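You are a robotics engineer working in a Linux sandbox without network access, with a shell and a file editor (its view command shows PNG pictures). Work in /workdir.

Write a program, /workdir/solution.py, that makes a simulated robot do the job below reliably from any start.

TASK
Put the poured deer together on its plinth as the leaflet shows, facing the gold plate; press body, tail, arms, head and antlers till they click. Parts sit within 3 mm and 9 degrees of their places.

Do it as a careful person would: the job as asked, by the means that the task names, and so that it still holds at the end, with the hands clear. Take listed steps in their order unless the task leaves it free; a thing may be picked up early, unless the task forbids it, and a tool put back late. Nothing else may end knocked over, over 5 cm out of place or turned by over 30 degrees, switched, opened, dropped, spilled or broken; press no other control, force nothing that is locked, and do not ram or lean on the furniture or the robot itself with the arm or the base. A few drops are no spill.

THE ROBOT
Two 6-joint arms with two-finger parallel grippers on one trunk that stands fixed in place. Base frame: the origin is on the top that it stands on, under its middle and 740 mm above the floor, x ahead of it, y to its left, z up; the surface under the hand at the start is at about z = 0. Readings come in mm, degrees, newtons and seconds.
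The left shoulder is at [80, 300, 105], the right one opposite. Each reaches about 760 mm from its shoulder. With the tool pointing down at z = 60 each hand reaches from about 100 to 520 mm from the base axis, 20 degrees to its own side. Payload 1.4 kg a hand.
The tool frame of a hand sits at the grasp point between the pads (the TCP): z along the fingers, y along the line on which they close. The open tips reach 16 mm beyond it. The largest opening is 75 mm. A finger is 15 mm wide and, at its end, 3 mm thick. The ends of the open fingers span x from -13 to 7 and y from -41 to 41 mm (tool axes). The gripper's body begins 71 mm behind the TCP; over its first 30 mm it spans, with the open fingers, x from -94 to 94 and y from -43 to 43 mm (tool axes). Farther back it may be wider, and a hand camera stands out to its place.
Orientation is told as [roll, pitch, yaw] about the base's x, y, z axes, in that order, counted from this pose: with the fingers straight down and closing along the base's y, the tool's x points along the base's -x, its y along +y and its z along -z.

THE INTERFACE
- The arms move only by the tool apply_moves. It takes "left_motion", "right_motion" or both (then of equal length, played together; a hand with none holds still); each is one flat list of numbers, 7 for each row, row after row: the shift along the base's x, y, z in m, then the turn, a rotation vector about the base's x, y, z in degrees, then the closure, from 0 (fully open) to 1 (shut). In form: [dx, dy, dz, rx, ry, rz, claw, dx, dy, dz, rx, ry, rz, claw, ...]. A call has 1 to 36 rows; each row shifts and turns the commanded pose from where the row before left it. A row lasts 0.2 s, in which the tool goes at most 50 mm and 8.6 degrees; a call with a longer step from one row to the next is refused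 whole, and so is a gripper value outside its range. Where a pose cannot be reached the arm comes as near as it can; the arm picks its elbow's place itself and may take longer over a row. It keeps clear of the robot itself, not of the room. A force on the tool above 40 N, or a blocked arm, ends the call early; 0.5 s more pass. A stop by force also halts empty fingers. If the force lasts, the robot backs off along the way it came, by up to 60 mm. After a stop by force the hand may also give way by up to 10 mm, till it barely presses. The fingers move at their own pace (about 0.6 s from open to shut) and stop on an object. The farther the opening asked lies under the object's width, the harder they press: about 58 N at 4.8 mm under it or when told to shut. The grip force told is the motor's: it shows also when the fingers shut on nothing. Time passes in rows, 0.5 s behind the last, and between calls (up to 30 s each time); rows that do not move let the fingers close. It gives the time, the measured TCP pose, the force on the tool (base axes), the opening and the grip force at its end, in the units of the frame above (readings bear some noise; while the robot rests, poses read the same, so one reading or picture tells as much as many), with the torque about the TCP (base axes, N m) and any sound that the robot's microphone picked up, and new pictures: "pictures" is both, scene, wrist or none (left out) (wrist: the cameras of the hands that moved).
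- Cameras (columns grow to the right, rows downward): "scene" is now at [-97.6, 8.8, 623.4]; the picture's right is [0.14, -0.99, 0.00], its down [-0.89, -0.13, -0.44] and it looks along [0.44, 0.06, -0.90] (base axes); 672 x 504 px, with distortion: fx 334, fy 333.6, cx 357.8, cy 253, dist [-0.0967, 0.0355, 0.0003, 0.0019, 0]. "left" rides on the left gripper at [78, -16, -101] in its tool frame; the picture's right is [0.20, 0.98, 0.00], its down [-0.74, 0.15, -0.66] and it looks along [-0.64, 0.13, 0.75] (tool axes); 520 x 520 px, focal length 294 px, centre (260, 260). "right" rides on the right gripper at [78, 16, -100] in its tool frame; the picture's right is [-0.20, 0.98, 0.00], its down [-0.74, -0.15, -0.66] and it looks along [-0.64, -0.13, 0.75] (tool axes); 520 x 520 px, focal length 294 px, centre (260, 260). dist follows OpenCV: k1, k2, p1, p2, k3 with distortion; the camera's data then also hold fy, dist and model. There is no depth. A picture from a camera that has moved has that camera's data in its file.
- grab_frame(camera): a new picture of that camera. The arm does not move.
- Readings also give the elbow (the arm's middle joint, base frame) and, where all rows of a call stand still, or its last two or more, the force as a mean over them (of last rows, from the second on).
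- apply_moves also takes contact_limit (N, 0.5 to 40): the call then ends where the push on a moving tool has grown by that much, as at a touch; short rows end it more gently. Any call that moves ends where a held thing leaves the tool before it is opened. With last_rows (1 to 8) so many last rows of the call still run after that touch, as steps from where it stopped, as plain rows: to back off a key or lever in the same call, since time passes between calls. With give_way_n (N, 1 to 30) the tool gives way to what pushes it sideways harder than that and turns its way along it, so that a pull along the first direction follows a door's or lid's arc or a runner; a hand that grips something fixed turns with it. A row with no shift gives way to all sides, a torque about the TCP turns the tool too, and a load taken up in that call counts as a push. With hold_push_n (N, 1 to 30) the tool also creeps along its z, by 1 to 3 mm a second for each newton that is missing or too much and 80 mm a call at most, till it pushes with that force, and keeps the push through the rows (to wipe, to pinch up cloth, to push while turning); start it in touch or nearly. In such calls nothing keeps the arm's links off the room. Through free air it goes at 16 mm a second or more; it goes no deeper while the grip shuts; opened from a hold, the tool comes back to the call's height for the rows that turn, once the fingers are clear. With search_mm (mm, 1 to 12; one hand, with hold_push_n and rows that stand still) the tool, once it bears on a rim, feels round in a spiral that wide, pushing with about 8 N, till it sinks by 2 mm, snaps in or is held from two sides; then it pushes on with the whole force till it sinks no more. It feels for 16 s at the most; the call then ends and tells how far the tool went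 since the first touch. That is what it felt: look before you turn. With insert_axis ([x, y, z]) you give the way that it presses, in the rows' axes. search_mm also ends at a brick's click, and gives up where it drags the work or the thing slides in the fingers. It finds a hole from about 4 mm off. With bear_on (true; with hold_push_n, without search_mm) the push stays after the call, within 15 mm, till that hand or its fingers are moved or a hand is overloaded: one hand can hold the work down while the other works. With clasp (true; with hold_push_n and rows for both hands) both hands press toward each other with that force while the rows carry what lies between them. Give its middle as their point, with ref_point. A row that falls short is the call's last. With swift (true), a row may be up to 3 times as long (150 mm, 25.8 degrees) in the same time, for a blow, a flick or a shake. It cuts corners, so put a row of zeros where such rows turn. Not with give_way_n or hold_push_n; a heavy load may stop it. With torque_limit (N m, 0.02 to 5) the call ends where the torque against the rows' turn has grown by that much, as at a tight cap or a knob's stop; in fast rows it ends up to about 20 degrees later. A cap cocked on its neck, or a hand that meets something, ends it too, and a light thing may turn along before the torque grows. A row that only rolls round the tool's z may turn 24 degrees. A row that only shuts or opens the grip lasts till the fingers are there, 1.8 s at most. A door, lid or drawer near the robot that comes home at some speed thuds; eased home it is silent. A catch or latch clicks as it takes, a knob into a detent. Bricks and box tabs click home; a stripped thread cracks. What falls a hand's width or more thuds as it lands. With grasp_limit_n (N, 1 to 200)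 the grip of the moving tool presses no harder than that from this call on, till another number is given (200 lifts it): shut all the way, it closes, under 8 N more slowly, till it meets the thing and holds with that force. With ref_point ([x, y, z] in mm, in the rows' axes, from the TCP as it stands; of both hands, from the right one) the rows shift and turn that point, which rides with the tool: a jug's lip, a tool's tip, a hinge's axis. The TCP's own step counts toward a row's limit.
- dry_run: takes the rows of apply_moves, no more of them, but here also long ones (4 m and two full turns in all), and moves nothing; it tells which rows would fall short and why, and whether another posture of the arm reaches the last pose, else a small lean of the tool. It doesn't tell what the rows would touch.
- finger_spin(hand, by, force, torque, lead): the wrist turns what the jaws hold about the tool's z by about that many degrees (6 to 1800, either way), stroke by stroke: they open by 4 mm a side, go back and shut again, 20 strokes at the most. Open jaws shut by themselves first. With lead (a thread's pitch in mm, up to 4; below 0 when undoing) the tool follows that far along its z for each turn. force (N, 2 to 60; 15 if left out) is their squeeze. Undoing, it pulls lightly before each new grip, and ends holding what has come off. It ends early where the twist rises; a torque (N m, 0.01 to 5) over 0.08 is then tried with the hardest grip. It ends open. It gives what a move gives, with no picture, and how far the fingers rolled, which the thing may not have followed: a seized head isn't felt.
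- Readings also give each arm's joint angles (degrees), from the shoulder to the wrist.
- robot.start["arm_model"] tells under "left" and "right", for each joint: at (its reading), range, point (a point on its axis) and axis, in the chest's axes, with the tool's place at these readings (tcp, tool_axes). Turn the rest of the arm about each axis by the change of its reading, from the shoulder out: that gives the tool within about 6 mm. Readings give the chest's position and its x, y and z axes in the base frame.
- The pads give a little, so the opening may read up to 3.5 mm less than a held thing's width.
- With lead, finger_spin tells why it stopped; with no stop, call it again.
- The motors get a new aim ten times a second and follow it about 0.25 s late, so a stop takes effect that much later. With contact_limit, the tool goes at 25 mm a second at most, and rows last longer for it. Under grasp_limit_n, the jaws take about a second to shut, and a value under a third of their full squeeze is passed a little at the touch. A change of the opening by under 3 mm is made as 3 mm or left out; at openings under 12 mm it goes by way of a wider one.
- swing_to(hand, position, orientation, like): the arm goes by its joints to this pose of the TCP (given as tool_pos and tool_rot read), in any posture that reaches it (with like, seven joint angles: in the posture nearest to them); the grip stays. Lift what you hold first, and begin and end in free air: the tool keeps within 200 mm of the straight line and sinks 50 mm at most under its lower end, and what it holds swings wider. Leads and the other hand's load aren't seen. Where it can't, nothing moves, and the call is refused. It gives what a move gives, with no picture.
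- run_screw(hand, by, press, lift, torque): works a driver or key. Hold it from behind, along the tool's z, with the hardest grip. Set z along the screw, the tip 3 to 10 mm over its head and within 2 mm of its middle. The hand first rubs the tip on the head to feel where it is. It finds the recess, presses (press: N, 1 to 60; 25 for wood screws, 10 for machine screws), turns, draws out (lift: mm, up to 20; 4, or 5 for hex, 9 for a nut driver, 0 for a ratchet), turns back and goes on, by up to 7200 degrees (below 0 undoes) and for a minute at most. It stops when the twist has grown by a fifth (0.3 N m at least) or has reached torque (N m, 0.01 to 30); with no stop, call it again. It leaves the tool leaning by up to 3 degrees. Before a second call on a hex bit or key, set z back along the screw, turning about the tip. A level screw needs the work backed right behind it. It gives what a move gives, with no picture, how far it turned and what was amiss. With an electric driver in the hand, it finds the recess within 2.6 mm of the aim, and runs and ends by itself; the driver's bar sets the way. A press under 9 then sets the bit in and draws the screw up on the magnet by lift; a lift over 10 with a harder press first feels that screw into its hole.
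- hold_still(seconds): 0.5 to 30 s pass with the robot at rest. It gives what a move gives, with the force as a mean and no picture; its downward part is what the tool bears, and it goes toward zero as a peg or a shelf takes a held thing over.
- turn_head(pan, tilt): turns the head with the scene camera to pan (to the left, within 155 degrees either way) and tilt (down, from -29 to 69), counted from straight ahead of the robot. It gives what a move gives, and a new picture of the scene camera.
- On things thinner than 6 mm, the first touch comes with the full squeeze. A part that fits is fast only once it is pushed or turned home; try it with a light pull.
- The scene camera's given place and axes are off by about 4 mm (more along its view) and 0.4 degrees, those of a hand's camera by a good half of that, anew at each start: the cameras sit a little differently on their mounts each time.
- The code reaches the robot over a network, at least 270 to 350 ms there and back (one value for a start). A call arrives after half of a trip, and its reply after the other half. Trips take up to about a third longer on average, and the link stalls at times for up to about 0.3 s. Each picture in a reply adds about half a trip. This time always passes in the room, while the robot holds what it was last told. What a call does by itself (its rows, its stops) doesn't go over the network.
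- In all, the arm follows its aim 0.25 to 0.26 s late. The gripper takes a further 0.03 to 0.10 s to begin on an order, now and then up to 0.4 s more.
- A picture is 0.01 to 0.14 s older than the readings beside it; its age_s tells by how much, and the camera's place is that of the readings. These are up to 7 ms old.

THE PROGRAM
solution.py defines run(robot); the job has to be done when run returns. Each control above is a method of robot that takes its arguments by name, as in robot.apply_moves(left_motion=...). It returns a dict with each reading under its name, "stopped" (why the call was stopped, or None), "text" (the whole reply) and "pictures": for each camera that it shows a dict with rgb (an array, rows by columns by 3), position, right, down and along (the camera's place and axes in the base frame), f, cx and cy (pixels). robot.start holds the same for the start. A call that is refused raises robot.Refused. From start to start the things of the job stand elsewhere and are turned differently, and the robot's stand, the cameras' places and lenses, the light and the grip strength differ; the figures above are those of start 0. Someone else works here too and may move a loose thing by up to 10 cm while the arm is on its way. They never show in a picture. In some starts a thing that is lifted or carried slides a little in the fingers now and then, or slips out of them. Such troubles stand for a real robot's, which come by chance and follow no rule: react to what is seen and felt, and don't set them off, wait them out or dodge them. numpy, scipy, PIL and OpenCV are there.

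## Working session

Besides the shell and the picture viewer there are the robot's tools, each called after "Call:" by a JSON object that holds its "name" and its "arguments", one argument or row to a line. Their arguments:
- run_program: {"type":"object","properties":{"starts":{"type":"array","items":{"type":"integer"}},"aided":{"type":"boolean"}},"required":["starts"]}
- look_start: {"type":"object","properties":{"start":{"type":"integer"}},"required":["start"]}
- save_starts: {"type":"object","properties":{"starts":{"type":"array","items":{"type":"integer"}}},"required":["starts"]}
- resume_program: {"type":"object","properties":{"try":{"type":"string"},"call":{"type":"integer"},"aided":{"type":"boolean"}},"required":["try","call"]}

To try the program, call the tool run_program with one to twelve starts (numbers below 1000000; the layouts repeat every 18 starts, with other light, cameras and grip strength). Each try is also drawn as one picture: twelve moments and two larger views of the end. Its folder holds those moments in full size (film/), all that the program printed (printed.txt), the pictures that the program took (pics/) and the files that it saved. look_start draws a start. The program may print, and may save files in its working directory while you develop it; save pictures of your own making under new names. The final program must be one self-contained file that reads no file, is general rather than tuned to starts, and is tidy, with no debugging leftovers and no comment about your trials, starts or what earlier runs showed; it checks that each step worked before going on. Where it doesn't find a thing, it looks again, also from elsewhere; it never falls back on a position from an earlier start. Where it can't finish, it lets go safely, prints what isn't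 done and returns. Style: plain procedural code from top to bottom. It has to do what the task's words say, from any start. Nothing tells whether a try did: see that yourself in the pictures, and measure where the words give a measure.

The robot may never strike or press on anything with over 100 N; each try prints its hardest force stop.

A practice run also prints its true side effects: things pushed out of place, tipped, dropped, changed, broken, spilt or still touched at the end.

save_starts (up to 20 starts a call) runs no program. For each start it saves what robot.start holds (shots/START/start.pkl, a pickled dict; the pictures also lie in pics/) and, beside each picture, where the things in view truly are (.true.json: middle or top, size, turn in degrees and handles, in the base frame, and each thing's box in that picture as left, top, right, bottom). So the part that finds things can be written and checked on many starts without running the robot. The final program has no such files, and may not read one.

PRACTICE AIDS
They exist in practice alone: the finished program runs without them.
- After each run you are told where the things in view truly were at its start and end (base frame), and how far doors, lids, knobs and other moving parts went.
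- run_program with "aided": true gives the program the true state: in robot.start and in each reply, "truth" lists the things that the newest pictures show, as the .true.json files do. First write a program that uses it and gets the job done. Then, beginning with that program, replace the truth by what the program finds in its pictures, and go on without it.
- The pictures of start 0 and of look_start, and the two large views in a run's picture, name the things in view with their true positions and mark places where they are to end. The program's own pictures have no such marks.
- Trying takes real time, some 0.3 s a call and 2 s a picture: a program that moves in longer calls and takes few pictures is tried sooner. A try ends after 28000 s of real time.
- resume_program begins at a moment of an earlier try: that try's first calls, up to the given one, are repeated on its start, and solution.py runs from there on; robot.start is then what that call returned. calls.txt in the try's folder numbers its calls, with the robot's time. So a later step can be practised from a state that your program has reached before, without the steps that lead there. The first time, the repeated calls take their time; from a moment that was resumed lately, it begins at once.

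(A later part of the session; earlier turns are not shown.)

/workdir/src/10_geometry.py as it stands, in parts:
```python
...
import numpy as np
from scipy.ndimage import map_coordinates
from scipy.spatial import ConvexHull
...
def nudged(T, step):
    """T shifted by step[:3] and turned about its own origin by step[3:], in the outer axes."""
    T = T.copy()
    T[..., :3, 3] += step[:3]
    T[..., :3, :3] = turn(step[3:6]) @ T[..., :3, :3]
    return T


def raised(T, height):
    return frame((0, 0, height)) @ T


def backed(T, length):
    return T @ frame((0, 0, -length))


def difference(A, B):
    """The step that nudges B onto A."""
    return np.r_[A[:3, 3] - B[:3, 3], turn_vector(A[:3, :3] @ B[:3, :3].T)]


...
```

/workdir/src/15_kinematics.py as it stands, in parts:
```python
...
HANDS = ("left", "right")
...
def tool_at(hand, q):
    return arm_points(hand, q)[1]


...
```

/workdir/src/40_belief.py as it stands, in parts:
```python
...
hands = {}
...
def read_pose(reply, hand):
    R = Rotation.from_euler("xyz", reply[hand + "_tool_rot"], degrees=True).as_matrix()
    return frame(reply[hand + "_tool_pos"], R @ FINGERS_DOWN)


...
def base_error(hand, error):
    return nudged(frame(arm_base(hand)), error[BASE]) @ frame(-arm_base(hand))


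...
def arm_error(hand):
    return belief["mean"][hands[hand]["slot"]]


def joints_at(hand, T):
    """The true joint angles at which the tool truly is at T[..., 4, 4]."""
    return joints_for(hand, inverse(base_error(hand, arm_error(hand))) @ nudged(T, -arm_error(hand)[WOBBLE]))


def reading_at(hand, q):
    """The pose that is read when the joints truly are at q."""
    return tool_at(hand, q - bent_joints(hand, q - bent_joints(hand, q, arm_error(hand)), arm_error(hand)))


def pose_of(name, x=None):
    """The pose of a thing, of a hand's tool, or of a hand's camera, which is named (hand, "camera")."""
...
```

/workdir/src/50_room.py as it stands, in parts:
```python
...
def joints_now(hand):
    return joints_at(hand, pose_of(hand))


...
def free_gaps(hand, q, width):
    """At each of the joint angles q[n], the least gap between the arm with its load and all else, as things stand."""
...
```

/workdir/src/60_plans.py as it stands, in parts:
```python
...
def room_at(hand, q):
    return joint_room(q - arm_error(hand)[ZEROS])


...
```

```bash
cd /workdir; cat src/50_room.py src/52_finding.py src/55_grasps.py
```

```text
# ---------------------------------------------------------------- keeping clear

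BOOTH = (790, 670)


def distance_field(shape):
    """A grid of distances from a shape, below zero inside it."""
    step = max(2.0, np.ptp(shape["corners"], axis=0).max() / 70)
    low, high = shape["corners"].min(0) - 14, shape["corners"].max(0) + 14 + step
    grid = np.stack(np.meshgrid(*[np.arange(a, b, step) for a, b in zip(low, high)], indexing="ij"), -1).astype(np.float32)
    values = np.full(grid.shape[:3], np.inf, np.float32)
    for piece in shape["pieces"]:
        if piece["planes"] is not None:
            planes = piece["planes"].astype(np.float32)
            for layer, points in zip(values, grid):
                np.minimum(layer, (points @ planes[:, :3].T + planes[:, 3]).max(-1), out=layer)
    return {"low": low, "high": grid[-1, -1, -1], "step": step, "values": values}


FIELDS = {name: distance_field(shape) for name, shape in {**SHAPES, "finger": FINGERS[1], "wrist": WRIST}.items()}


def distance_to(name, local):
    """How far points [n, 3] in a shape's own frame are from it."""
    field = FIELDS[name]
    inside = np.clip(local, field["low"], field["high"])
    near = map_coordinates(field["values"], ((inside - field["low"]) / field["step"]).T, order=1, mode="nearest")
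    return np.where(near > 0, np.hypot(near, np.linalg.norm(local - inside, axis=1)), near)


def carried(T, balls):
    """Balls [m, 4] or [n, m, 4] as the poses T[n] place them."""
    centres = balls[..., :3] @ T[:, :3, :3].transpose(0, 2, 1) + T[:, None, :3, 3]
    return np.concatenate([centres, np.broadcast_to(balls[..., 3:], centres.shape[:2] + (1,))], -1)


def link_balls(hand, q):
    shoulder, elbow, forearm_end, wrist = np.moveaxis(arm_points(hand, q)[0], 1, 0)
    knuckle = elbow + 60 * (about(2, -SIDE[hand] * q[:, 0]) @ about(1, q[:, 1] + q[:, 2] - 90))[..., 2]
    chain = [(shoulder + (elbow - shoulder) * t, 46) for t in (0.3, 0.55, 0.8)] + [(elbow, 55), (knuckle, 55)]
    chain += [(knuckle + (forearm_end - knuckle) * t, 46) for t in (0.25, 0.5, 0.75, 1)]
    return np.stack([np.c_[centre, np.full(len(q), radius)] for centre, radius in chain], 1)


def arm_balls(hand, q, width):
    """Balls [n, m, 4] that fill an arm at the joint angles q[n], with one opening or one for each."""
    shut = hand_balls(hand, 0)
    balls = shut + np.reshape(width, (-1, 1, 1)) * (hand_balls(hand, 1) - shut)
    balls = np.concatenate([carried(tool_at(hand, q), balls), link_balls(hand, q)], 1)
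    return carried(base_error(hand, arm_error(hand))[None], balls.reshape(-1, 4)).reshape(balls.shape)


def gaps_to_things(balls, poses, far=25.0):
    """For each set of balls, the least gap to the table and to the things at poses; far at most."""
    centres, radii = balls[..., :3].reshape(-1, 3), balls[..., 3].ravel()
    gaps = np.minimum(centres[:, 2] - radii, far)
    for name, pose in poses.items():
        corners = apply(pose, SHAPES[name]["corners"])
        low, high = corners.min(0) - far, corners.max(0) + far
        near = np.flatnonzero(centres[:, 2] - radii < high[2])
        near = near[((centres[near] + radii[near, None] > low) & (centres[near] - radii[near, None] < high)).all(1)]
        if len(near):
            gaps[near] = np.minimum(gaps[near], distance_to(name, apply(inverse(pose), centres[near])) - radii[near])
    return gaps.reshape(balls.shape[:2]).min(1)


def gaps_to_fixtures(hand, balls):
    """The least gap to the booth's walls, the head's pole and the feet of the arms, less a safe margin."""
    x, y, z, radius = np.moveaxis(balls, -1, 0)
    gaps = np.minimum(np.minimum(BOOTH[0] - x, BOOTH[1] - np.abs(y)), np.hypot(x, y) - np.where(z < 110, 65, 50))
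    for foot in HANDS:
        off = np.hypot(np.hypot(x - arm_base(foot)[0], y - arm_base(foot)[1]), np.maximum(z - 105, 0)) - 55
        gaps = np.minimum(gaps, np.where((foot == hand) & (radius > 45), np.inf, off))
    return (gaps - radius).min(1)


def gaps_to_hand(balls, width):
    """For each set of balls, given in a tool's frame, the least gap to that hand."""
    x, y, z, radius = np.moveaxis(balls, -1, 0)
    beside = np.stack([x, np.abs(y) - np.reshape(width, (-1, 1)) / 2, z], -1)
    gaps = np.minimum(distance_to("finger", beside.reshape(-1, 3)), distance_to("wrist", balls[..., :3].reshape(-1, 3)) - 6)
    return (gaps.reshape(x.shape) - radius).min(1)


def gaps_to_arm(balls, hand, q, width):
    """For each set of balls, the least gap to an arm at the joint angles q[n] or q[1]."""
    T = base_error(hand, arm_error(hand)) @ tool_at(hand, q)
    gaps = gaps_to_hand(carried(np.linalg.inv(T), balls), width)
    for link in np.moveaxis(link_balls(hand, q), 1, 0):
        off = np.linalg.norm(balls[..., :3] - link[:, None, :3], axis=-1) - balls[..., 3] - link[:, 3:]
        gaps = np.minimum(gaps, off.min(1) - 12)
    return gaps


def padded(balls):
    """The balls with a margin that grows with their size."""
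    return np.concatenate([balls[..., :3], balls[..., 3:] + 0.25 * np.minimum(balls[..., 3:], 20)], -1)


def joints_now(hand):
    return joints_at(hand, pose_of(hand))


def balls_now(hand):
    return arm_balls(hand, joints_now(hand)[None], hands[hand]["width"])[0]


def held_by(hand):
    return next((name for name in things if things[name]["on"] == hand), None)


def free_gaps(hand, q, width):
    """At each of the joint angles q[n], the least gap between the arm with its load and all else, as things stand."""
    balls, load = padded(arm_balls(hand, q, width)), held_by(hand)
    if load:
        points = apply(things[load]["pose"], skin(load)[::max(len(skin(load)) // 150, 1)])
        T = base_error(hand, arm_error(hand)) @ tool_at(hand, q)
        balls = np.concatenate([balls, carried(T, np.c_[points, np.full(len(points), 0.5)])], 1)
    return np.minimum.reduce([gaps_to_things(balls, poses_without(load)), gaps_to_fixtures(hand, balls),
                              gaps_to_arm(balls, other(hand), joints_now(other(hand))[None], hands[other(hand)]["width"])])
# ---------------------------------------------------------------- finding things


def paint(image, view, points, value, origin=(0, 0)):
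    """Fill the outline of points that are given in the camera's frame."""
    if points[:, 2].min() > 10:
        hull = cv2.convexHull((project(view, points) - origin).astype(np.float32))
        outward = hull - hull.mean(0)
        hull -= 0.5 * outward / np.maximum(np.linalg.norm(outward, axis=-1, keepdims=True), 1)
        cv2.fillConvexPoly(image, np.round(hull * 8).astype(np.int32), value, shift=3)


def open_pixels(view, name):
    """1 where neither the robot nor another known thing is in the picture, else 0."""
    back, taken = inverse(view["pose"]), np.zeros(view["rgb"].shape[:2], np.uint8)
    for other_name, pose in poses_without(name).items():
        if other_name != "rack" or kind_of(name) not in PEGGED or not view.get("on rack"):
            corners = apply(back @ pose, SHAPES[other_name]["corners"])
            for piece in SHAPES[other_name]["pieces"]:
                paint(taken, view, corners[piece["index"]], 1)
    for hand in HANDS:
        for shape, _, T in fingers_of(hand):
            corners = apply(back @ pose_of(hand) @ T, shape["corners"])
            for piece in shape["pieces"]:
                paint(taken, view, corners[piece["index"]], 1)
        for *centre, radius in np.vstack([balls_now(hand)[2 * len(FINGER_BALLS):], (*arm_base(hand), 50)]):
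            centre = apply(back, centre)
            if centre[2] > 1.5 * radius and np.hypot(*centre[:2]) < 1.6 * centre[2]:
                size = radius * view["focal"][0] / centre[2]
                cv2.circle(taken, tuple(np.round(project(view, centre)).astype(int).tolist()), int(size), 1, -1)
    return 1.0 - cv2.dilate(taken, np.ones((3, 3), np.uint8)).astype(np.float32)


def evidence_for(view, name):
    """For each colour of a thing, how far each pixel speaks for it (up to 0.5) or against it."""
    free = open_pixels(view, name)
    colours = dict.fromkeys(piece["colour"] for piece in SHAPES[name]["pieces"] if piece["colour"] != "steel")
    likes = {colour: likeness(view["rgb"], colour or colour_of(name)) for colour in colours}
    if "white" in likes:
        grey = view["rgb"].max(2)
        around = cv2.medianBlur(np.clip(grey * 128, 0, 255).astype(np.uint8), 51) / 128
        likes["white"] = np.clip(likes["white"] * 3, 0, 1) * np.clip((grey / (around + 0.02) - 1) / 0.2, 0, 1)
    return {colour: (free * (like - 0.5) * (1 if colour else -1)).astype(np.float32) for colour, like in likes.items()}


def colour_fit(view, evidence, name, pose, radius):
    """How well a thing at pose explains the picture's colours when shifted by up to radius pixels: gain, area, shift."""
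    shape, T = SHAPES[name], inverse(view["pose"]) @ pose
    corners = apply(T, shape["corners"])
    pixels = project(view, corners)
    low, high = np.floor(pixels.min(0)).astype(int), np.ceil(pixels.max(0)).astype(int) + 1
    size = np.array(view["rgb"].shape[1::-1])
    if corners[:, 2].min() < 20 or (high < 0).any() or (low > size).any() or (high - low).max() > 700:
        return -np.inf, 1, np.zeros(2)
    colours, eye = list(evidence), inverse(T)[:3, 3]
    labels = np.zeros((high - low)[::-1], np.uint8)
    main = [piece for piece in shape["pieces"] if piece["colour"] == colours[0]]
    under, over = [], []
    for piece in shape["pieces"]:
        if piece["colour"] in colours[1:]:
            nearest = shape["corners"][piece["index"][np.argmin(corners[piece["index"], 2])]][None]
            enter, leave = ray_span(main[0]["planes"], eye, nearest)
            (under if enter[0] < min(leave[0], 1 - 2 / np.linalg.norm(eye)) else over).append(piece)
    for piece in under + main + over:
        paint(labels, view, corners[piece["index"]], colours.index(piece["colour"]) + 1, low)
    gain = 0
    for number, colour in enumerate(colours):
        window = cv2.warpAffine(evidence[colour], np.c_[np.eye(2), radius - low], tuple((high - low + 2 * radius).tolist()))
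        gain = gain + cv2.matchTemplate(window, (labels == number + 1).astype(np.float32), cv2.TM_CCORR)
    _, best, _, at = cv2.minMaxLoc(gain)
    return best, max((labels > 0).sum(), 1), np.array(at) - radius


def shifted_to(view, name, pose, pixel):
    """The pose slid along the table until the thing's middle shows at the pixel."""
    middle = middle_of(name, pose)
    return frame(pixel_at_height(view, pixel, middle[2]) - middle) @ pose


def fit_on_table(view, evidence, name, poses, radius):
    """The best of the poses, each slid to where it fits best: gain, area and pose."""
    fits = [(*colour_fit(view, evidence, name, pose, radius), pose) for pose in poses]
    gain, area, shift, pose = max(fits, key=lambda fit: fit[0])
    pixel = project(view, apply(inverse(view["pose"]), middle_of(name, pose)))
    return gain, area, shifted_to(view, name, pose, pixel + shift)


def turned(name, pose, angle):
    middle = middle_of(name, pose)
    return frame(middle) @ standing(0, 0, 0, angle) @ frame(-middle) @ pose


def sightings(view, name, fallen=False):
    """Poses on the table that would explain a patch of the thing's colour, with their merit (0 to 1), best first."""
    evidence, found = evidence_for(view, name), []
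    main = evidence[colour_of(name)]
    patches = cv2.morphologyEx((main > 0.05).astype(np.uint8), cv2.MORPH_CLOSE, np.ones((3, 3), np.uint8))
    count, labels, stats, centres = cv2.connectedComponentsWithStats(patches)
    rests = [rest_pose(name, up) for up in RESTS.get(kind_of(name), [UP])]
    for patch in np.argsort(-stats[1:, cv2.CC_STAT_AREA])[:12] + 1:
        first = shifted_to(view, name, rests[0], centres[patch])
        x, y, _ = middle_of(name, first)
        area = colour_fit(view, evidence, name, first, 0)[1]
        on_table = 20 < x < BOOTH[0] and abs(y) < BOOTH[1] and min(np.hypot(x, y), np.hypot(x - 60, abs(y) - 300)) > 70
        if not on_table or not 0.25 < stats[patch, cv2.CC_STAT_AREA] / area < 4:
            continue
        radius, fits = int(0.25 * np.sqrt(area)) + 2, []
        for rest in rests:
            yaws = [0] if kind_of(name) == "leg" and abs(rest[2, 2]) > 0.9 else range(0, 360, 15)
            poses = [shifted_to(view, name, standing(0, 0, 0, yaw) @ rest, centres[patch]) for yaw in yaws]
            pose = fit_on_table(view, evidence, name, poses, radius)[2]
            gain, area, pose = fit_on_table(view, evidence, name, [turned(name, pose, a) for a in (0, -4, 4, -8, 8)], 3)
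            unusual = rest[2, 2] < 0.99 and kind_of(name) not in PEGGED
            fits.append((gain * (1 - unusual * (0.02 if fallen else 0.25)), area, pose))
        gain, area, pose = max(fits, key=lambda fit: fit[0])
        found.append((2 * gain / max(area, stats[patch, cv2.CC_STAT_AREA]), pose))
    return sorted(found, key=lambda sighting: -sighting[0])


def sighting_on_rack(view, name):
    """The post and turn in the rack that best explain the part's colour, with their merit."""
    view = {**view, "on rack": True}
    evidence, rack = evidence_for(view, name), pose_of("rack")
    fits = [(*colour_fit(view, evidence, name, rack @ pose, 2)[:2], pose) for pose in post_poses(name)]
    gain, area, pose = max(fits, key=lambda fit: fit[0])
    return 2 * gain / area, pose


def sighting_of_leaflet(view):
    """The pose at which the rim of the leaflet lies best on edges of the picture, and its merit."""
    grey = np.log(cv2.GaussianBlur(view["rgb"].mean(2), (0, 0), 1.0))
    slopes = np.dstack(np.gradient(grey)[::-1]) * open_pixels(view, "leaflet")[..., None]
    corners = SHAPES["leaflet"]["corners"][[0, 4, 5, 1]]
    rim = np.vstack([np.linspace(a, b, 14)[1:-1] for a, b in zip(corners, np.roll(corners, -1, 0))])
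    best, steps = np.array([600.0, 0, -90]), (np.arange(-200, 201, 6), np.arange(-480, 481, 6), np.arange(-36, 37, 2))
    for blur in (1.5, 0.5):
        strength = cv2.GaussianBlur(np.clip(np.abs(slopes) / 0.025, 0, 1).astype(np.float32), (0, 0), blur)
        spots, fits = np.array(list(product(best[0] + steps[0], best[1] + steps[1], [0]))), []
        for yaw in best[2] + steps[2]:
            points = apply(inverse(view["pose"]), spots[:, None] + rim @ about(2, yaw).T)
            met = cv2.remap(strength, project(view, points).astype(np.float32), None, cv2.INTER_LINEAR).reshape(len(spots), 4, -1, 2)
            merit = (met[:, ::2, :, 1].mean((1, 2)) + met[:, 1::2, :, 0].mean((1, 2))) / 2
            fits.append((merit.max(), np.r_[spots[merit.argmax(), :2], yaw]))
        merit, best = max(fits, key=lambda fit: fit[0])
        steps = (np.arange(-8, 9, 2), np.arange(-8, 9, 2), np.arange(-2, 2.1, 0.5))
    return merit, standing(*best[:2], 0, best[2])
# ---------------------------------------------------------------- grasps

# Where a part may be pinched: the point, the lines along which the fingers may close
# (azimuth and elevation in the part's frame), and what speaks against that pinch.
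ALL_ROUND = [(azimuth, 0) for azimuth in range(0, 180, 15)]
ACROSS_X, ACROSS_Y = [(0, 0)], [(90, 0)]
PINCHES = {
    "leg": [((0, 0, 20), ALL_ROUND, 0)],
    "body": [((0, 0, 55), ALL_ROUND, 0), ((0, 0, 30), ACROSS_Y, 0.5)],
    "tail": [((0, 3.8, 11), ALL_ROUND, 0), ((0, 3.8, 11), [(0, 20), (0, -20)], 0.5)],
    "arm": [((6.3, 0, 5.5), ACROSS_Y, 0), ((20.6, 0, -12.5), ACROSS_Y, 1), ((21.8, 0, -17), [(0, 14.8), (30, 13), (-30, 13)], 1)],
    "collar": [((0, 0, 7), ALL_ROUND, 0)],
    "head": [((0, 0, 18), [(90, 0), (90, 12), (90, -12)], 0), ((0, 0, 18), ACROSS_X, 1)],
    "antler": [((3, 0, 17), ACROSS_Y, 0), ((0, 0, 6), ALL_ROUND, 0.5), ((6, 0, 31), ACROSS_Y, 1)],
}
PAD_SPOTS = ((-1, 0, 12), (-2, 0, 6))


@cache
def skin(name, spacing=1.3):
    """Points spread over the surface of a thing."""
    shape, chance, points = SHAPES[name], np.random.default_rng(0), []
    for piece in shape["pieces"]:
        if piece["planes"] is not None:
            corners = shape["corners"][piece["index"]]
            faces = corners[ConvexHull(corners).simplices]
            area = np.linalg.norm(np.cross(faces[:, 1] - faces[:, 0], faces[:, 2] - faces[:, 0]), axis=1) / 2
            chosen = chance.choice(len(faces), int(area.sum() / spacing ** 2), p=area / area.sum())
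            points += [corners, np.einsum("nk,nkd->nd", chance.dirichlet((1, 1, 1), len(chosen)), faces[chosen])]
    return np.vstack(points)


def pinch(points):
    """Where the two pads meet a part's skin (tool's frame), and how steeply it slopes there."""
    x, y, z = points.T
    front, back, inner = (np.interp(-z, -FINGER_CUTS[:, 0], column) for column in FINGER_CUTS.T[1:4])
    inside = np.minimum(np.minimum(FINGER_CUTS[0, 0] - z, front - x), (x - back) * 0.75)
    if (inside > 1.2).sum() < 10 or z.min() < -48:
        return None
    touches, slope = [], 0
    for side in BOTH:
        out = side * y - inner
        touches.append(points[(inside > 0) & (out > out[inside > 0].max() - 0.15)].mean(0))
        slope = max(slope, (out[inside > -1.2].max() - out[inside > 1.2].max()) / 2.4)
    return touches, slope


@cache
def grasps_of(name):
    """Poses of the tool in a part's frame, with the part's width there and a cost."""
    points, found = skin(name), []
    for point, lines, dislike in PINCHES[kind_of(name)]:
        for (azimuth, elevation), tilt, flip, spot in product(lines, range(-180, 180, 15), (0, 180), PAD_SPOTS):
            R = about(2, azimuth - 90) @ about(0, elevation) @ about(1, tilt) @ FINGERS_DOWN @ about(2, flip)
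            G = frame(point - R @ spot, R)
            met = pinch(apply(inverse(G), points))
            if met is None:
                continue
            (a, b), slope = met
            askew = np.hypot(*(b - a)[::2]) / (b - a)[1]
            if slope < 0.4 and askew < 0.4 and (b - a)[1] < 66 and np.hypot(*((a + b) / 2 - spot)[::2]) < 12:
                found.append((G @ frame((0, (a + b)[1] / 2, 0)), (b - a)[1], dislike + 4 * slope + 4 * askew))
    return tuple(np.array(column) for column in zip(*found))
```

```bash
cd /workdir; cat src/60_plans.py dev/base.py dev/util.py dev/stats.py
```

```text
# ---------------------------------------------------------------- choosing how to bring a part

BACK_OFF, FINGER_GAP, LIFT = 28, 3.5, 15
TOLLS = {None: 5.0, "rack": 8.0, "hand": 6.0}


def room_at(hand, q):
    return joint_room(q - arm_error(hand)[ZEROS])


def tightness(room, gap):
    """The cost of working with so many degrees to the joints' stops and so many mm to other things."""
    return np.where((room > 3) & (gap > 0.5), np.maximum(12 - room, 0) ** 2 / 40 + np.maximum(4 - gap, 0) ** 2 / 5, np.inf)


def stance_costs(hand, name, poses, grasps, widths, lift, wanted=True):
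    """What it costs to take or leave a part at each of the poses with each wanted grasp; inf where that can't be done."""
    costs = np.full((len(poses), len(grasps)), np.inf)
    T = np.array(poses)[:, None] @ grasps[None]
    k, g = np.nonzero((T[..., 2, 2] < 0.1) & wanted)
    T = T[k, g]
    q = np.stack([joints_at(hand, S) for S in (T, raised(T, lift), backed(T, BACK_OFF / 2), backed(T, BACK_OFF))], 1)
    room, gap, around = room_at(hand, q).min(1), np.full(len(T), 25.0), poses_without(name)
    for station in range(4):
        left = np.flatnonzero(np.isfinite(tightness(room, gap)))
        for some in (left[i:i + 2000] for i in range(0, len(left), 2000)):
            balls = padded(arm_balls(hand, q[some, station], widths[g[some]] + 2 * FINGER_GAP * (station != 1)))
            gap[some] = np.minimum.reduce([gap[some], gaps_to_things(balls, around, 8), gaps_to_fixtures(hand, balls)])
    costs[k, g] = tightness(room, gap) + (np.degrees(np.arccos(np.clip(-T[:, 2, 2], -1, 1))) / 45) ** 2
    return costs


def final_poses(name):
    """The poses on its host in which a part may be let go, and what speaks against each."""
    pose = PLACES[name][1]
    if kind_of(name) == "leg":
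        return [pose @ standing(0, 0, 0, yaw) for yaw in range(0, 360, 15)], np.zeros(24)
    return [pose, raised(pose, 3)], np.array([0, 2.5])


def free_spots(name):
    """Clear spots on the table: one between the arms and one before each."""
    grid = np.array(list(product(range(150, 440, 15), range(-390, 400, 15), [20])), float)
    gaps = np.min([distance_to(thing, apply(inverse(pose), grid)) for thing, pose in poses_without(name).items()], axis=0)
    gaps = np.minimum(gaps, np.hypot(grid[:, 0] - 60, np.abs(grid[:, 1]) - 300) - 70)
    needed = np.abs(SHAPES[name]["corners"][:, :2]).max() + 15
    spots = [np.argmax(np.minimum(gaps, needed + 50) - 0.25 * np.linalg.norm(grid[:, :2] - wish, axis=1))
             for wish in ((240, 0), (300, 200), (300, -200))]
    return [grid[i, :2] for i in dict.fromkeys(spots) if gaps[i] > needed]


def waiting_poses(name):
    """Where a part can be put down for a new grasp: pairs of a carrier and a pose on it."""
    if kind_of(name) not in PEGGED:
        return [(None, standing(*spot, 0, yaw)) for spot in free_spots(name) for yaw in range(0, 360, 20)]
    taken = [things[part]["pose"][0, 3] for part in things if things[part]["on"] == "rack" and part != name]
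    return [("rack", pose) for pose in post_poses(name) if all(abs(pose[0, 3] - x) > 20 for x in taken)]


def passing_costs(giver, grasps, widths, giving, taking):
    """What it costs to pass a part from each of the grasps giving to each of the grasps taking, as far as the hands go."""
    costs = np.full((len(giving), len(taking)), np.inf)
    between = np.linalg.inv(grasps[giving])[:, None] @ grasps[taking][None]
    a, b = np.nonzero(between[..., 2, 2] < 0.5)
    shut = padded(hand_balls(other(giver), 0))
    spread = hand_balls(other(giver), 1) - hand_balls(other(giver), 0)
    gap = np.full(len(a), 25.0)
    for giver_back, taker_back in ((0, 0), (0, 14), (14, 0)):
        left = np.flatnonzero(gap > 1.5)
        for some in (left[i:i + 2000] for i in range(0, len(left), 2000)):
            T = raised(backed(between[a[some], b[some]], taker_back), giver_back)
            balls = shut + (widths[taking[b[some]], None, None] + 2 * FINGER_GAP * (giver_back == 0)) * spread
            gap[some] = np.minimum(gap[some], gaps_to_hand(carried(T, balls), widths[giving[a[some]]] + 2 * FINGER_GAP * (giver_back > 0)))
    costs[a, b] = tightness(90, gap - 1)
    return costs


@cache
def meeting_candidates():
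    chance, T = np.random.default_rng(0), np.tile(np.eye(4), (20000, 1, 1))
    T[:, :3, :3] = Rotation.random(len(T), random_state=chance).as_matrix()
    T[:, :3, 3] = chance.uniform((170, -200, 70), (480, 200, 300), (len(T), 3))
    return T


def meeting_pose(name, giver, holds, widths):
    """A pose of the part at which both hands can work freely; holds and widths are the giver's, then the taker's."""
    poses, room = meeting_candidates(), np.full(len(meeting_candidates()), 25.0)
    pair = list(zip((giver, other(giver)), holds, widths))
    for (hand, grasp, _), back in product(pair, (0, 45)):
        room = np.minimum(room, room_at(hand, joints_at(hand, backed(poses @ grasp, back))))
        poses, room = poses[room > 6], room[room > 6]
    poses, room = poses[:600], room[:600]
    if not len(poses):
        return None
    gap, around = np.full(len(poses), 30.0), poses_without(name)
    for (hand, grasp, width), (partner, its_grasp, its_width) in (pair, pair[::-1]):
        for back in (0, 45):
            balls = padded(arm_balls(hand, joints_at(hand, backed(poses @ grasp, back)), width + 2 * FINGER_GAP))
            apart = gaps_to_arm(balls[:, -12:], partner, joints_at(partner, poses @ its_grasp), its_width)
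            gap = np.minimum.reduce([gap, gaps_to_things(balls, around, 30), gaps_to_fixtures(hand, balls), apart + 10])
    over = np.min([np.linalg.norm(poses[:, :2, 3] - pose[:2, 3], axis=1) for pose in around.values()], axis=0)
    costs = np.where(gap > 12, -room / 8 - gap / 12 + poses[:, 2, 3] / 120 - np.minimum(over, 90) / 90, np.inf)
    return poses[costs.argmin()] if np.isfinite(costs.min()) else None


def cheapest(costs, count):
    order = np.argsort(costs)[:count]
    return order[np.isfinite(costs[order])]


def plan_carry(name, shunned):
    """The cheapest way to bring a part to its place. Gives its first carry: hand, grasp, and where the part goes next."""
    grasps, widths, dislike = grasps_of(name)
    holder, host = things[name]["on"], PLACES[name][0]
    if holder in HANDS:
        grasps = np.concatenate([grasps, [inverse(things[name]["pose"])]])
        widths, dislike = np.r_[widths, things[name]["width"]], np.r_[dislike, np.inf]
        start = {hand: np.r_[np.full(len(dislike) - 1, np.inf), 0 if hand == holder else np.inf] for hand in HANDS}
    else:
        start = {hand: stance_costs(hand, name, [pose_of(name)], grasps, widths, LIFT)[0] + dislike for hand in HANDS}
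    for hand, grasp in shunned:
        alike = np.abs(grasps - grasp)[:, :3, :3].max((1, 2)) < 0.3
        start[hand] = start[hand] + 3 * alike

    # For each hand and grasp: what the rest of the way costs, and what comes next on it.
    to_go = {hand: np.full(len(grasps), np.inf) for hand in HANDS}
    onward = {hand: [None] * len(grasps) for hand in HANDS}

    def offer(hand, numbers, costs, moves):
        if costs.size:
            for number, cost, move in zip(numbers, costs.min(1), costs.argmin(1)):
                if cost < to_go[hand][number]:
                    to_go[hand][number], onward[hand][number] = cost, moves[move]

    def best_cost():
        return min((start[hand] + to_go[hand]).min() for hand in HANDS)

    every = np.arange(len(grasps))
    finals, early = final_poses(name)
    for hand in HANDS:
        costs = stance_costs(hand, name, [pose_of(host) @ pose for pose in finals], grasps, widths, MOUTH[kind_of(name)] + 6)
        offer(hand, every, costs.T + early, [{"to": host, "pose": pose} for pose in finals])
    stops, stance = waiting_poses(name), {}
    for depth in range(3):
        if best_cost() < min(TOLLS.values()) * (depth + 1) + 1.5:
            break
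        ahead = {hand: to_go[hand] + dislike for hand in HANDS}
        for hand in HANDS:
            if depth < 2:
                wanted = np.isfinite(start[hand]) | np.isfinite(ahead[hand]) | (depth > 0)
                stance[hand] = stance_costs(hand, name, [pose_of(on) @ pose for on, pose in stops], grasps, widths, LIFT, wanted)
        after = np.min([(stance[hand] + ahead[hand]).min(1) for hand in HANDS], axis=0) + [TOLLS[on] for on, _ in stops]
        for hand in HANDS:
            offer(hand, every, stance[hand].T + after, [{"to": on, "pose": pose} for on, pose in stops])
            giving, taking = cheapest(start[hand], 80), cheapest(ahead[other(hand)], 40 if depth == 0 else 400)
            if depth == 0 and kind_of(name) in PEGGED:
                giving = np.union1d(giving, cheapest(dislike, 1200))
            costs = passing_costs(hand, grasps, widths, giving, taking) + ahead[other(hand)][taking] + TOLLS["hand"]
            offer(hand, giving, costs, [{"to": other(hand), "hold": grasps[g], "span": widths[g]} for g in taking])

    for _ in range(30):
        if not np.isfinite(best_cost()):
            break
        hand = min(HANDS, key=lambda hand: (start[hand] + to_go[hand]).min())
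        number = np.argmin(start[hand] + to_go[hand])
        plan = {"hand": hand, "grasp": grasps[number], "width": widths[number], "cost": best_cost(), **onward[hand][number]}
        if plan["to"] in HANDS:
            plan["pose"] = meeting_pose(name, hand, (plan["grasp"], plan["hold"]), (plan["width"], plan["span"]))
        if plan["pose"] is not None:
            return plan
        start[hand][number] = np.inf
    return None
import pickle,sys,json,time,glob,os
for f in sorted(glob.glob('/workdir/src/*.py')): exec(compile(open(f).read(),f,'exec'))
exec(open('/workdir/dev/util.py').read())
np.set_printoptions(precision=2, suppress=True, linewidth=180)
np.set_printoptions(precision=2, suppress=True, linewidth=180)
def tiles(ims,cols,out='/workdir/view/a.png'):
    ims=list(ims)
    while len(ims)%cols: ims.append(ims[0]*0)
    cv2.imwrite(out,np.vstack([np.hstack(ims[i:i+cols]) for i in range(0,len(ims),cols)]))
def crop_overlay(view,rgb,things,centre_cam,half_mm,size=390,label='',gamma=1):
    uv=project(view,np.array(centre_cam)); half=int(min(250,half_mm*view['focal'][0]/centre_cam[2]))
    x,y=np.clip(np.round(uv).astype(int),-100,700); sc=size/(2*half)
    if gamma!=1: rgb=(255*(rgb/255.)**gamma).astype(np.uint8)
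    im=cv2.copyMakeBorder(rgb[:,:,::-1],400,400,400,400,0)[y-half+400:y+half+400,x-half+400:x+half+400]
    im=cv2.resize(im,(size,size),interpolation=cv2.INTER_CUBIC)
    l=outlines(view,things,2) if things else None
    if l is not None:
        for p in l['pixel']: cv2.circle(im,tuple(np.round((p-[x-half,y-half]+0.5)*sc-0.5).astype(int).tolist()),1 if sc>1.5 else 0,(0,255,255),-1)
    if view['dist'] is None: im=im[::-1,::-1].copy()
    cv2.putText(im,label,(5,15),0,0.5,(255,255,0),1)
    return im
def truth_poses(T):
    """poses of upright things from a truth list"""
    out={}
    def cen(t,off=(0,0),z=0,dyaw=0): return standing(*t['centre'][:2],z,t['yaw']+dyaw)@frame((-off[0],-off[1],0))
    rack=[t for t in T if 'rack' in t['name']]
    for t in T:
        n=t['name']
        if 'plinth' in n: out['plinth']=cen(t)
        elif 'leg' in n: out['leg2' if 'leg1' in out else 'leg1']=cen(t)
        elif 'collar' in n: out['collar']=cen(t,(0,-4.7))
        elif 'body' in n: out['body']=cen(t,(0,5))
        elif 'head' in n: out['head']=cen(t,(0,-4.3))
        elif 'rack' in n: out['rack']=cen(t)
    return out
def start_truth(s):
    th=[]
    for c in ['scene','left','right']:
        for x in json.load(open(f'/workdir/shots/{s}/pics/000_{c}.true.json'))['things']:
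            if not any(x['centre']==y['centre'] for y in th): th.append(x)
    return th
ARM_REST={'orange arm':(np.array([[0.2,0.15,0.97,416.41],[0.96,0.16,-0.22,59.48],[-0.18,0.98,-0.11,11.46],[0,0,0,1]]),standing(408,73,0,78)),
 'green arm':(np.array([[0.05,0.05,-1,247.67],[0.99,-0.1,0.05,-172.5],[-0.1,-0.99,-0.05,10.42],[0,0,0,1]]),standing(260,-161,0,-92))}
def truth_all(T):
    P=truth_poses(T); out={k:(None,v) for k,v in P.items() if not k.startswith('leg')}
    for a,b in (('leg1','first leg'),('leg2','second leg')):
        if a in P: out[b]=(None,P[a])
    for t in T:
        if 'leaflet' in t['name']: out['leaflet']=(None,standing(*t['centre'][:2],0,t['yaw']))
        if t['name']=='deer arm':
            n='orange arm' if t['tilt']==97 else 'green arm'; A,B=ARM_REST[n]; A=frame(A[:3,3],Rotation.from_matrix(A[:3,:3]).as_matrix())
            out[n]=(None,standing(*t['centre'][:2],0,t['yaw'])@inverse(B)@A)
    out['tail']=('rack',standing(0,0,44)); out['gold antler']=('rack',standing(-42,0,44,-90)); out['blue antler']=('rack',standing(84,0,44,-90))
    return out
exec(open('/workdir/dev/base.py').read())
for s in map(int,sys.argv[1:]):
    st=pickle.load(open(f'shots/{s}/start.pkl','rb')); start_belief(st)
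    for n,(on,T) in truth_all(start_truth(s)).items(): place_thing(n,on,T,np.ones(6))
    line=[]; t0=time.time()
    for name in PLACES:
        if name not in things: place_thing(name,*PLACES[name],np.ones(6)); continue
        txt=''
        for k in range(5):
            p=plan_carry(name,[])
            if p is None: txt+=' FAIL'; break
            ti=lambda P:int(angle_between((P@p['grasp'])[:3,2],-UP))
            if k==0: txt+=f"({p['cost']:.0f})"
            txt+=f" {p['hand'][0].upper()}"+(f"{ti(pose_of(name))}" if things[name]['on'] not in HANDS else '')
            if p['to'] in HANDS:
                place_thing(name,p['to'],inverse(p['hold']),np.ones(6)); things[name]['width']=p['span']; txt+='>'; continue
            done=p['to']==PLACES[name][0]
            txt+=f">{'' if done else (p['to'] or 'table')[0]}{ti(pose_of(p['to'])@p['pose'])}"+('^' if done and p['pose'][2,3]>PLACES[name][1][2,3]+1 else '')
            place_thing(name,p['to'],p['pose'],np.ones(6))
            if done: break
        place_thing(name,*PLACES[name],np.ones(6)); line.append(''.join(w[:2] for w in name.split())+txt)
    print(s,'|'.join(line[2:]),int(time.time()-t0),flush=True)
```

View /workdir/start0/pics/000_scene.png

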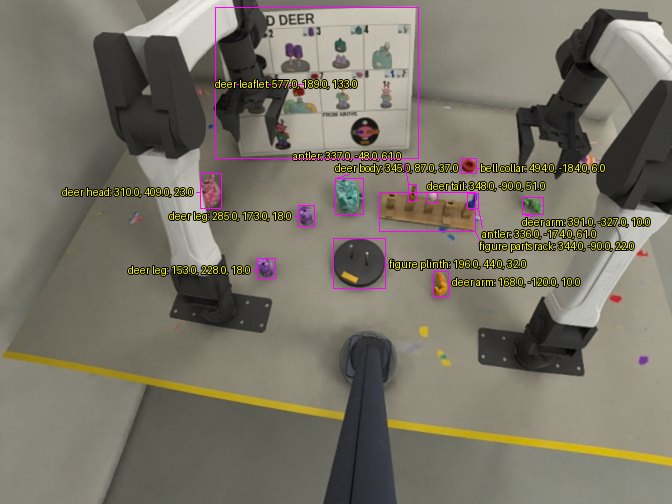

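```bash
cd /workdir; cat dev/tfind.py dev/mv0.py dev/e5b.py dev/lib0.py; ls runs view; cat runs/008*/calls.txt | head -5
```

```text
exec(open('/workdir/dev/base.py').read())
for s in map(int,sys.argv[1:]):
    st=pickle.load(open(f'shots/{s}/start.pkl','rb')); start_belief(st); t0=time.time()
    tr=truth_all(start_truth(s)); v=make_view(st['pictures']['scene']); line=[]
    for n in ('leaflet','rack','plinth','body','head','first leg','second leg','collar','orange arm','green arm'):
        f=sightings(v,n) if n!='leaflet' else [sighting_of_leaflet(v)]
        if not f: line.append(n[:3]+' none'); continue
        m,P=f[0]; c=[tr[k][1] for k in tr if kind_of(k)=='leg'] if 'leg' in n else [tr[n][1]] if n in tr else [np.eye(4)]
        d=min((difference(P,T) for T in c),key=lambda d:np.linalg.norm(d[:3]))
        line.append(f"{n[:3]} {m:.2f}/{f[1][0] if len(f)>1 else 0:.1f} {np.linalg.norm(d[:3]):.0f} {np.linalg.norm(d[3:]) if 'leg' not in n else angle_between(P[:3,2],UP):.0f}°")
        if m>0.3: place_thing(n,None,P,np.ones(6))
    for n in ('tail','gold antler','blue antler'):
        m,P=sighting_on_rack(v,n); d=difference(pose_of('rack')@P,tr['rack'][1]@tr[n][1]); line.append(f"{n[:3]} {m:.2f} {np.linalg.norm(d[:3]):.0f} {np.linalg.norm(d[3:]):.0f}°")
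    print(s,'|'.join(line),int(time.time()-t0),flush=True)
S={'cmd':{}, 'claw':{'left':0.,'right':0.}, 'r':None, 'log':[]}
def init(robot):
    S['r']=robot.start; S['model']=robot.start.get('arm_model') or pickle.load(open('/workdir/shots/0/start.pkl','rb'))['arm_model']
    for h in ('left','right'): S['cmd'][h]=pose(robot.start,h)
def show(r,h,tag=''):
    print(tag,'t',r['time_s'],'pos',r[h+'_tool_pos'],'rot',r[h+'_tool_rot'],'F',r[h+'_force'],'w',r[h+'_grip_width'],'stop',r['stopped'])
def reach(h,p,R):
    q,e=ik(S['model'][h],np.asarray(p,float),R)
    lo,hi=np.array(S['model'][h]['range']).T
    m=np.minimum(q-lo,hi-q)[[0,1,3,4,5,6]]
    return e<0.5 and m.min()>2 and q[3]>22
def go(robot,h,p,R,claw=None,step=35,ang=8,rest=2,**kw):
    p0,R0=S['cmd'][h]
    if claw is not None: S['claw'][h]=claw
    d=np.asarray(p,float)-p0; w=rvec(R@R0.T)
    n=int(max(1,np.ceil(np.linalg.norm(d)/step),np.ceil(np.linalg.norm(w)/ang)))
    rows=[[*(d/n/1000),*(w/n),S['claw'][h]]]*n+[[0]*6+[S['claw'][h]]]*rest
    while rows:
        k=kw if len(rows)<=36 else {}
        r=robot.apply_moves(**{h+'_motion':[float(x) for row in rows[:36] for x in row]},**k); rows=rows[36:]
    S['cmd'][h]=(np.asarray(p,float),R); S['r']=r
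    pm,Rm=pose(r,h)
    if r['stopped'] or np.linalg.norm(pm-p)>12:
        print('OFF',p,pm,r['stopped'], r['text'][:0]); S['cmd'][h]=(pm,Rm)
    return r
def toolR(az,tilt): return rot([0,0,az])@rot([0,-tilt,0])@DOWN
def keep(r,tag):
    S['log'].append((tag,{k:v for k,v in r.items() if k!='text'}))
def dump(name='log.pkl'): pickle.dump(S['log'],open(name,'wb'))
def run(robot):
    np.set_printoptions(precision=1,suppress=True,linewidth=200)
    start_belief(robot.start); rng=np.random.default_rng(1)
    G,W,C=grasps_of('orange arm')
    A=np.flatnonzero(np.abs(G[:,0,1])>.9); B=np.flatnonzero((np.abs(G[:,1,1])>.9)&(G[:,2,3]>0)&(G[:,2,2]<-.4))
    q0={h:joints_for(h,read_pose(robot.start,h)) for h in HANDS}
    n=0
    while n<40:
        a,b=rng.choice(A),rng.choice(B)
        ba=carried(G[a][None],hand_balls('left',W[a])); bb=carried(G[b][None],hand_balls('right',W[b]+7))[0]
        if gaps_between(ba,bb)[0]<1: continue
        P=np.tile(np.eye(4),(400,1,1)); P[:,:3,:3]=Rotation.random(400,random_state=rng).as_matrix(); P[:,:3,3]=rng.uniform((200,-60,100),(420,60,260),(400,3))
        qa,qb,qc=joints_for('left',P@G[a]),joints_for('right',P@G[b]),joints_for('right',backed(P@G[b],80))
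        room=np.minimum.reduce([joint_room(qa),joint_room(qb),joint_room(qc)]); k=room.argmax()
        if room[k]<8: continue
        n+=1
        path={'left':[tool_at('left',q0['left']+(qa[k]-q0['left'])*min(t/12,1)) for t in range(37)],
              'right':[tool_at('right',q0['right']+(qc[k]-q0['right'])*t/16) for t in range(17)]+[backed(P[k]@G[b],30-4*t) for t in range(1,21)]}
        clo={'left':1-W[a]/75,'right':1-(W[b]+7)/75}
        rows={h+'_motion':[float(x) for X,Y in zip(path[h],path[h][1:]) for d in [difference(Y,X)] for x in (*d[:3]/1000,*d[3:],clo[h])] for h in HANDS}
        r=robot.dry_run(**rows)
        (n<4) and print(n,'angle',int(angle_between(G[a][:3,2],G[b][:3,2])),'gap',gaps_between(ba,bb).round(1),r['text'].replace('\n',' | ')[:260])
        LOG.append((path,W[a],W[b]+7,r))
    import pickle; pickle.dump(LOG,open('log.pkl','wb'))
LOG=[]
import numpy as np, cv2, pickle, time
from scipy.spatial.transform import Rotation as Rot
np.set_printoptions(precision=2, suppress=True, linewidth=160)
DOWN = np.diag([-1.0, 1.0, -1.0])
CAM_T = {'left': np.array([78., -16, -101]), 'right': np.array([78., 16, -100])}
def unit(v): 
    v=np.asarray(v,float); return v/np.linalg.norm(v)
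def rot(v): return Rot.from_rotvec(np.asarray(v,float), degrees=True).as_matrix()
def rvec(R): return Rot.from_matrix(R).as_rotvec(degrees=True)
def rpy2R(rpy): return Rot.from_euler('xyz', rpy, degrees=True).as_matrix() @ DOWN
def R2rpy(R): return Rot.from_matrix(R @ DOWN).as_euler('xyz', degrees=True)
def pose(r, h): return np.array(r[h+'_tool_pos'],float), rpy2R(r[h+'_tool_rot'])
def fk(model, q):
    R=np.eye(3); t=np.zeros(3); J=[]
    for i in (0,1,3,4,5,6):
        a=np.array(model['axis'][i]); a=a/np.linalg.norm(a); p=np.array(model['point'][i])
        J.append((R@p+t, R@a))
        Ri=rot(a*(q[i]-model['at'][i]))
        t=R@(p-Ri@p)+t; R=R@Ri
    A=np.array(model['tool_axes'])
    return R@np.array(model['tcp'])+t+[0,0,105], R@A.T, [(p+[0,0,105],a) for p,a in J]
def ik(model, p, R, q0=None):
    q=np.array(model['at'] if q0 is None else q0,float); idx=[0,1,3,4,5,6]
    lo,hi=np.array(model['range']).T
    for it in range(60):
        pp,RR,J=fk(model,q)
        e=np.r_[p-pp, np.radians(rvec(R@RR.T))*200]
        if np.linalg.norm(e)<0.05: break
        M=np.array([np.r_[np.cross(a,pp-c),a*200] for c,a in J]).T
        dq=np.degrees(np.linalg.solve(M.T@M+np.eye(6)*100,M.T@e))
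        dq*=min(1,25/np.abs(dq).max())
        q[idx]+=dq; q=np.clip(q,lo,hi)
    return q, np.linalg.norm(e)
def cam_axes(h):
    s=1 if h=='left' else -1
    C=np.array([[0.20*s,0.98,0],[-0.74,0.15*s,-0.66],[-0.64,0.13*s,0.75]]).T
    u,_,v=np.linalg.svd(C); return u@v
runs:
002_start1
003_start1
004_start12
005_start2
006_start2
007_start2
008_start2

view:
a.png
g_antler.png
g_arm.png
g_body.png
g_collar.png
g_head.png
g_leg.png
g_plinth.png
g_tail.png
m0.png
m1.png
m2.png
1 0.5 s dry_run
2 0.8 s dry_run
3 1.2 s dry_run
4 1.6 s dry_run
5 2.0 s dry_run
```

```bash
cd /workdir; cat > src/70_moves.py <<'EOF'
# ---------------------------------------------------------------- moving

ROW_MM, ROW_DEGREES, MOST_ROWS, OPENING = 36, 7, 36, 75
PARKED = np.array([-55.0, -25, 100, 60, 90, 0])
REST = np.zeros(6)


class Trouble(Exception):
    """A step did not work as it should."""


def drive(robot, hand, steps, **options):
    """Play rows that each shift and turn the hand by one of the steps."""
    rows = [float(x) for step in steps for x in (*np.divide(step[:3], 1000), *step[3:], hands[hand]["closure"])]
    reply = robot.apply_moves(**{hand + "_motion": rows}, **options)
    for each in HANDS:
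        hands[each]["read"], hands[each]["width"] = read_pose(reply, each), reply[each + "_grip_width"]
    return reply


def steps_along(hand, q):
    """The steps from the hand's present pose through the true joint angles q[n]."""
    poses = [hands[hand]["read"]] + [reading_at(hand, angles) for angles in q]
    return [difference(b, a) for a, b in zip(poses, poses[1:])]


def follow(robot, hand, q, **options):
    """Move through the joint angles q[n] in free air."""
    for first in range(0, len(q), MOST_ROWS - 1):
        reply = drive(robot, hand, steps_along(hand, q[first:first + MOST_ROWS - 1]) + [REST], **options)
        if reply["stopped"] or "out of reach" in reply["text"]:
            raise Trouble(f"the {hand} arm stopped on its way: {reply['stopped'] or 'out of reach'}")


def joint_line(hand, a, b, mm, degrees):
    """Joint angles from after a up to b, in even steps no longer than so many mm and degrees at the tool."""
    T = tool_at(hand, np.linspace(a, b, 9))
    shift = np.linalg.norm(np.diff(T[:, :3, 3], axis=0), axis=1).max()
    swing = Rotation.from_matrix(T[1:, :3, :3] @ T[:-1, :3, :3].transpose(0, 2, 1)).magnitude().max()
    return np.linspace(a, b, int(8 * max(shift / mm, np.degrees(swing) / degrees)) + 2)[1:]


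def straight_line(hand, T, mm):
    """Joint angles that take the tool straight to T in steps no longer than mm."""
    start = pose_of(hand)
    way = difference(T, start)
    count = int(max(np.linalg.norm(way[:3]) / mm, np.linalg.norm(way[3:]) / min(mm / 2, ROW_DEGREES))) + 1
    q = joints_at(hand, np.array([nudged(start, way * i / count) for i in range(1, count + 1)]))
    if room_at(hand, q[-1]) < 0:
        raise Trouble(f"the {hand} arm does not reach that far")
    return q


def glide(robot, hand, T, mm=10, **options):
    follow(robot, hand, straight_line(hand, T, mm), **options)


def settle(robot, hand, T, within=0.35):
    """Bring the tool to T in spite of the joints' friction."""
    for gain in (1, 1, 0.8, 0.8, 0.6, 0.6):
        miss = difference(T, pose_of(hand))
        if np.linalg.norm(miss * (1, 1, 0.5, 0.5, 0.5, 0.3)) < within:
            break
        glide(robot, hand, nudged(pose_of(hand), gain * miss), 5)


def set_opening(robot, hand, width):
    closure = float(np.clip(1 - width / OPENING, 0, 1))
    if closure != hands[hand]["closure"]:
        hands[hand]["closure"] = closure
        return drive(robot, hand, [REST])


def route(hand, goal):
    """The corners of a clear way in joint space from where the arm is to goal, or None."""
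    start, width = joints_now(hand), hands[hand]["width"]
    nodes = [start, goal]
    for q in (start, goal):
        T = base_error(hand, arm_error(hand)) @ tool_at(hand, q)
        nodes += [joints_at(hand, raised(backed(T, back), up)) for back, up in ((0, 25), (0, 60), (0, 120), (25, 0), (60, 0), (50, 60))]
        nodes += [q + (0, -lift, bend, 0, 0, 0) for lift, bend in ((8, 0), (20, 0), (20, 15), (40, 25))]
    spare = np.random.default_rng(0).uniform((-60, -40, 60, -10, 60, -60), (70, 20, 130, 75, 120, 60), (40, 6))
    nodes = np.vstack([nodes, PARKED, spare])
    gaps = free_gaps(hand, nodes, width)
    usable = (room_at(hand, nodes) > 2) & (gaps > np.minimum(gaps[:2].min() + 2, 12))
    usable[:2] = True
    nodes, gaps = nodes[usable], gaps[usable]
    lengths = np.linalg.norm((nodes[:, None] - nodes[None]) * (1, 1, 1, 0.6, 0.6, 0.3), axis=-1) + 8
    clear = set()
    for _ in range(150):
        before = dijkstra(lengths, indices=0, return_predecessors=True)[1]
        if before[1] < 0:
            break
        way = [1]
        while way[0]:
            way.insert(0, before[way[0]])
        for a, b in zip(way, way[1:]):
            if (a, b) not in clear:
                q = joint_line(hand, nodes[a], nodes[b], 7, 2.5)
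                gone = np.arange(1, len(q) + 1)
                needed = np.minimum(np.minimum(gaps[a] + gone, gaps[b] + gone[::-1] - 1) - 1.5, 12)
                if (free_gaps(hand, q, width) < needed).any():
                    lengths[a, b] = lengths[b, a] = np.inf
                    break
                clear.add((a, b))
        else:
            return nodes[way]
    return None


def travel(robot, hand, goal):
    """Take the arm to the joint angles goal on a way that is clear of everything."""
    if np.abs(goal - joints_now(hand)).max() < 1:
        return
    corners = route(hand, goal)
    if corners is None:
        raise Trouble(f"no clear way for the {hand} arm")
    rows = []
    for a, b in zip(corners, corners[1:]):
        q = np.vstack([a, joint_line(hand, a, b, ROW_MM, ROW_DEGREES)])
        rows += [0.7 * q[0] + 0.3 * q[1], *(q[:-1] + q[1:])[1:] / 2, 0.2 * q[-2] + 0.8 * q[-1], q[-1]]
    follow(robot, hand, rows)


def park(robot, hand):
    if np.abs(PARKED - joints_now(hand)).max() > 10:
        travel(robot, hand, PARKED)
EOF
sed -i 's/^from scipy.ndimage import map_coordinates/from scipy.ndimage import map_coordinates\nfrom scipy.sparse.csgraph import dijkstra/' src/10_geometry.py
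python - <<'EOF'
import pickle
st=pickle.load(open('/workdir/shots/0/start.pkl','rb'))
print([k for k in st]); print({k:v for k,v in st['pictures']['left'].items() if k!='rgb'}); print({k:v for k,v in st['pictures']['scene'].items() if k!='rgb'})
L=pickle.load(open('/workdir/runs/004_start12/log.pkl','rb'))
print([k for k in L[3][1]])
EOF
```

```text
['stopped', 'text', 'time_s', 'left_tool_pos', 'left_tool_rot', 'left_force', 'left_torque', 'left_grip_width', 'left_grip_force', 'left_joint angles', 'left_elbow', 'right_tool_pos', 'right_tool_rot', 'right_force', 'right_torque', 'right_grip_width', 'right_grip_force', 'right_joint angles', 'right_elbow', 'chest position', 'chest axes', 'head pan, tilt', 'pictures', 'arm_model']
{'position': array([322.1, 279.9, 224.3]), 'right': array([-2.005e-01,  9.797e-01, -3.000e-04]), 'down': array([0.7515, 0.1541, 0.6414]), 'along': array([ 0.6285,  0.1284, -0.7672]), 'f': 293.7, 'cx': 260.0, 'cy': 260.0, 'age_s': 0.031}
{'position': array([-97.6,   8.8, 623.4]), 'right': array([ 0.1399, -0.9902,  0.    ]), 'down': array([-0.887 , -0.1254, -0.4444]), 'along': array([ 0.44  ,  0.0622, -0.8958]), 'f': 334.0, 'cx': 357.8, 'cy': 253.0, 'fy': 333.6, 'dist': array([-0.0967,  0.0355,  0.0003,  0.0019,  0.    ]), 'model': 'radial', 'age_s': 0.025}
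['stopped', 'time_s', 'left_tool_pos', 'left_tool_rot', 'left_force', 'left_mean force', 'left_torque', 'left_grip_width', 'left_grip_force', 'left_joint angles', 'left_elbow', 'right_tool_pos', 'right_tool_rot', 'right_force', 'right_mean force', 'right_torque', 'right_grip_width', 'right_grip_force', 'right_joint angles', 'right_elbow', "left joints allow a turn about the tool's z of", 'chest position', 'chest axes', 'head pan, tilt', 'truth', 'pictures']
```

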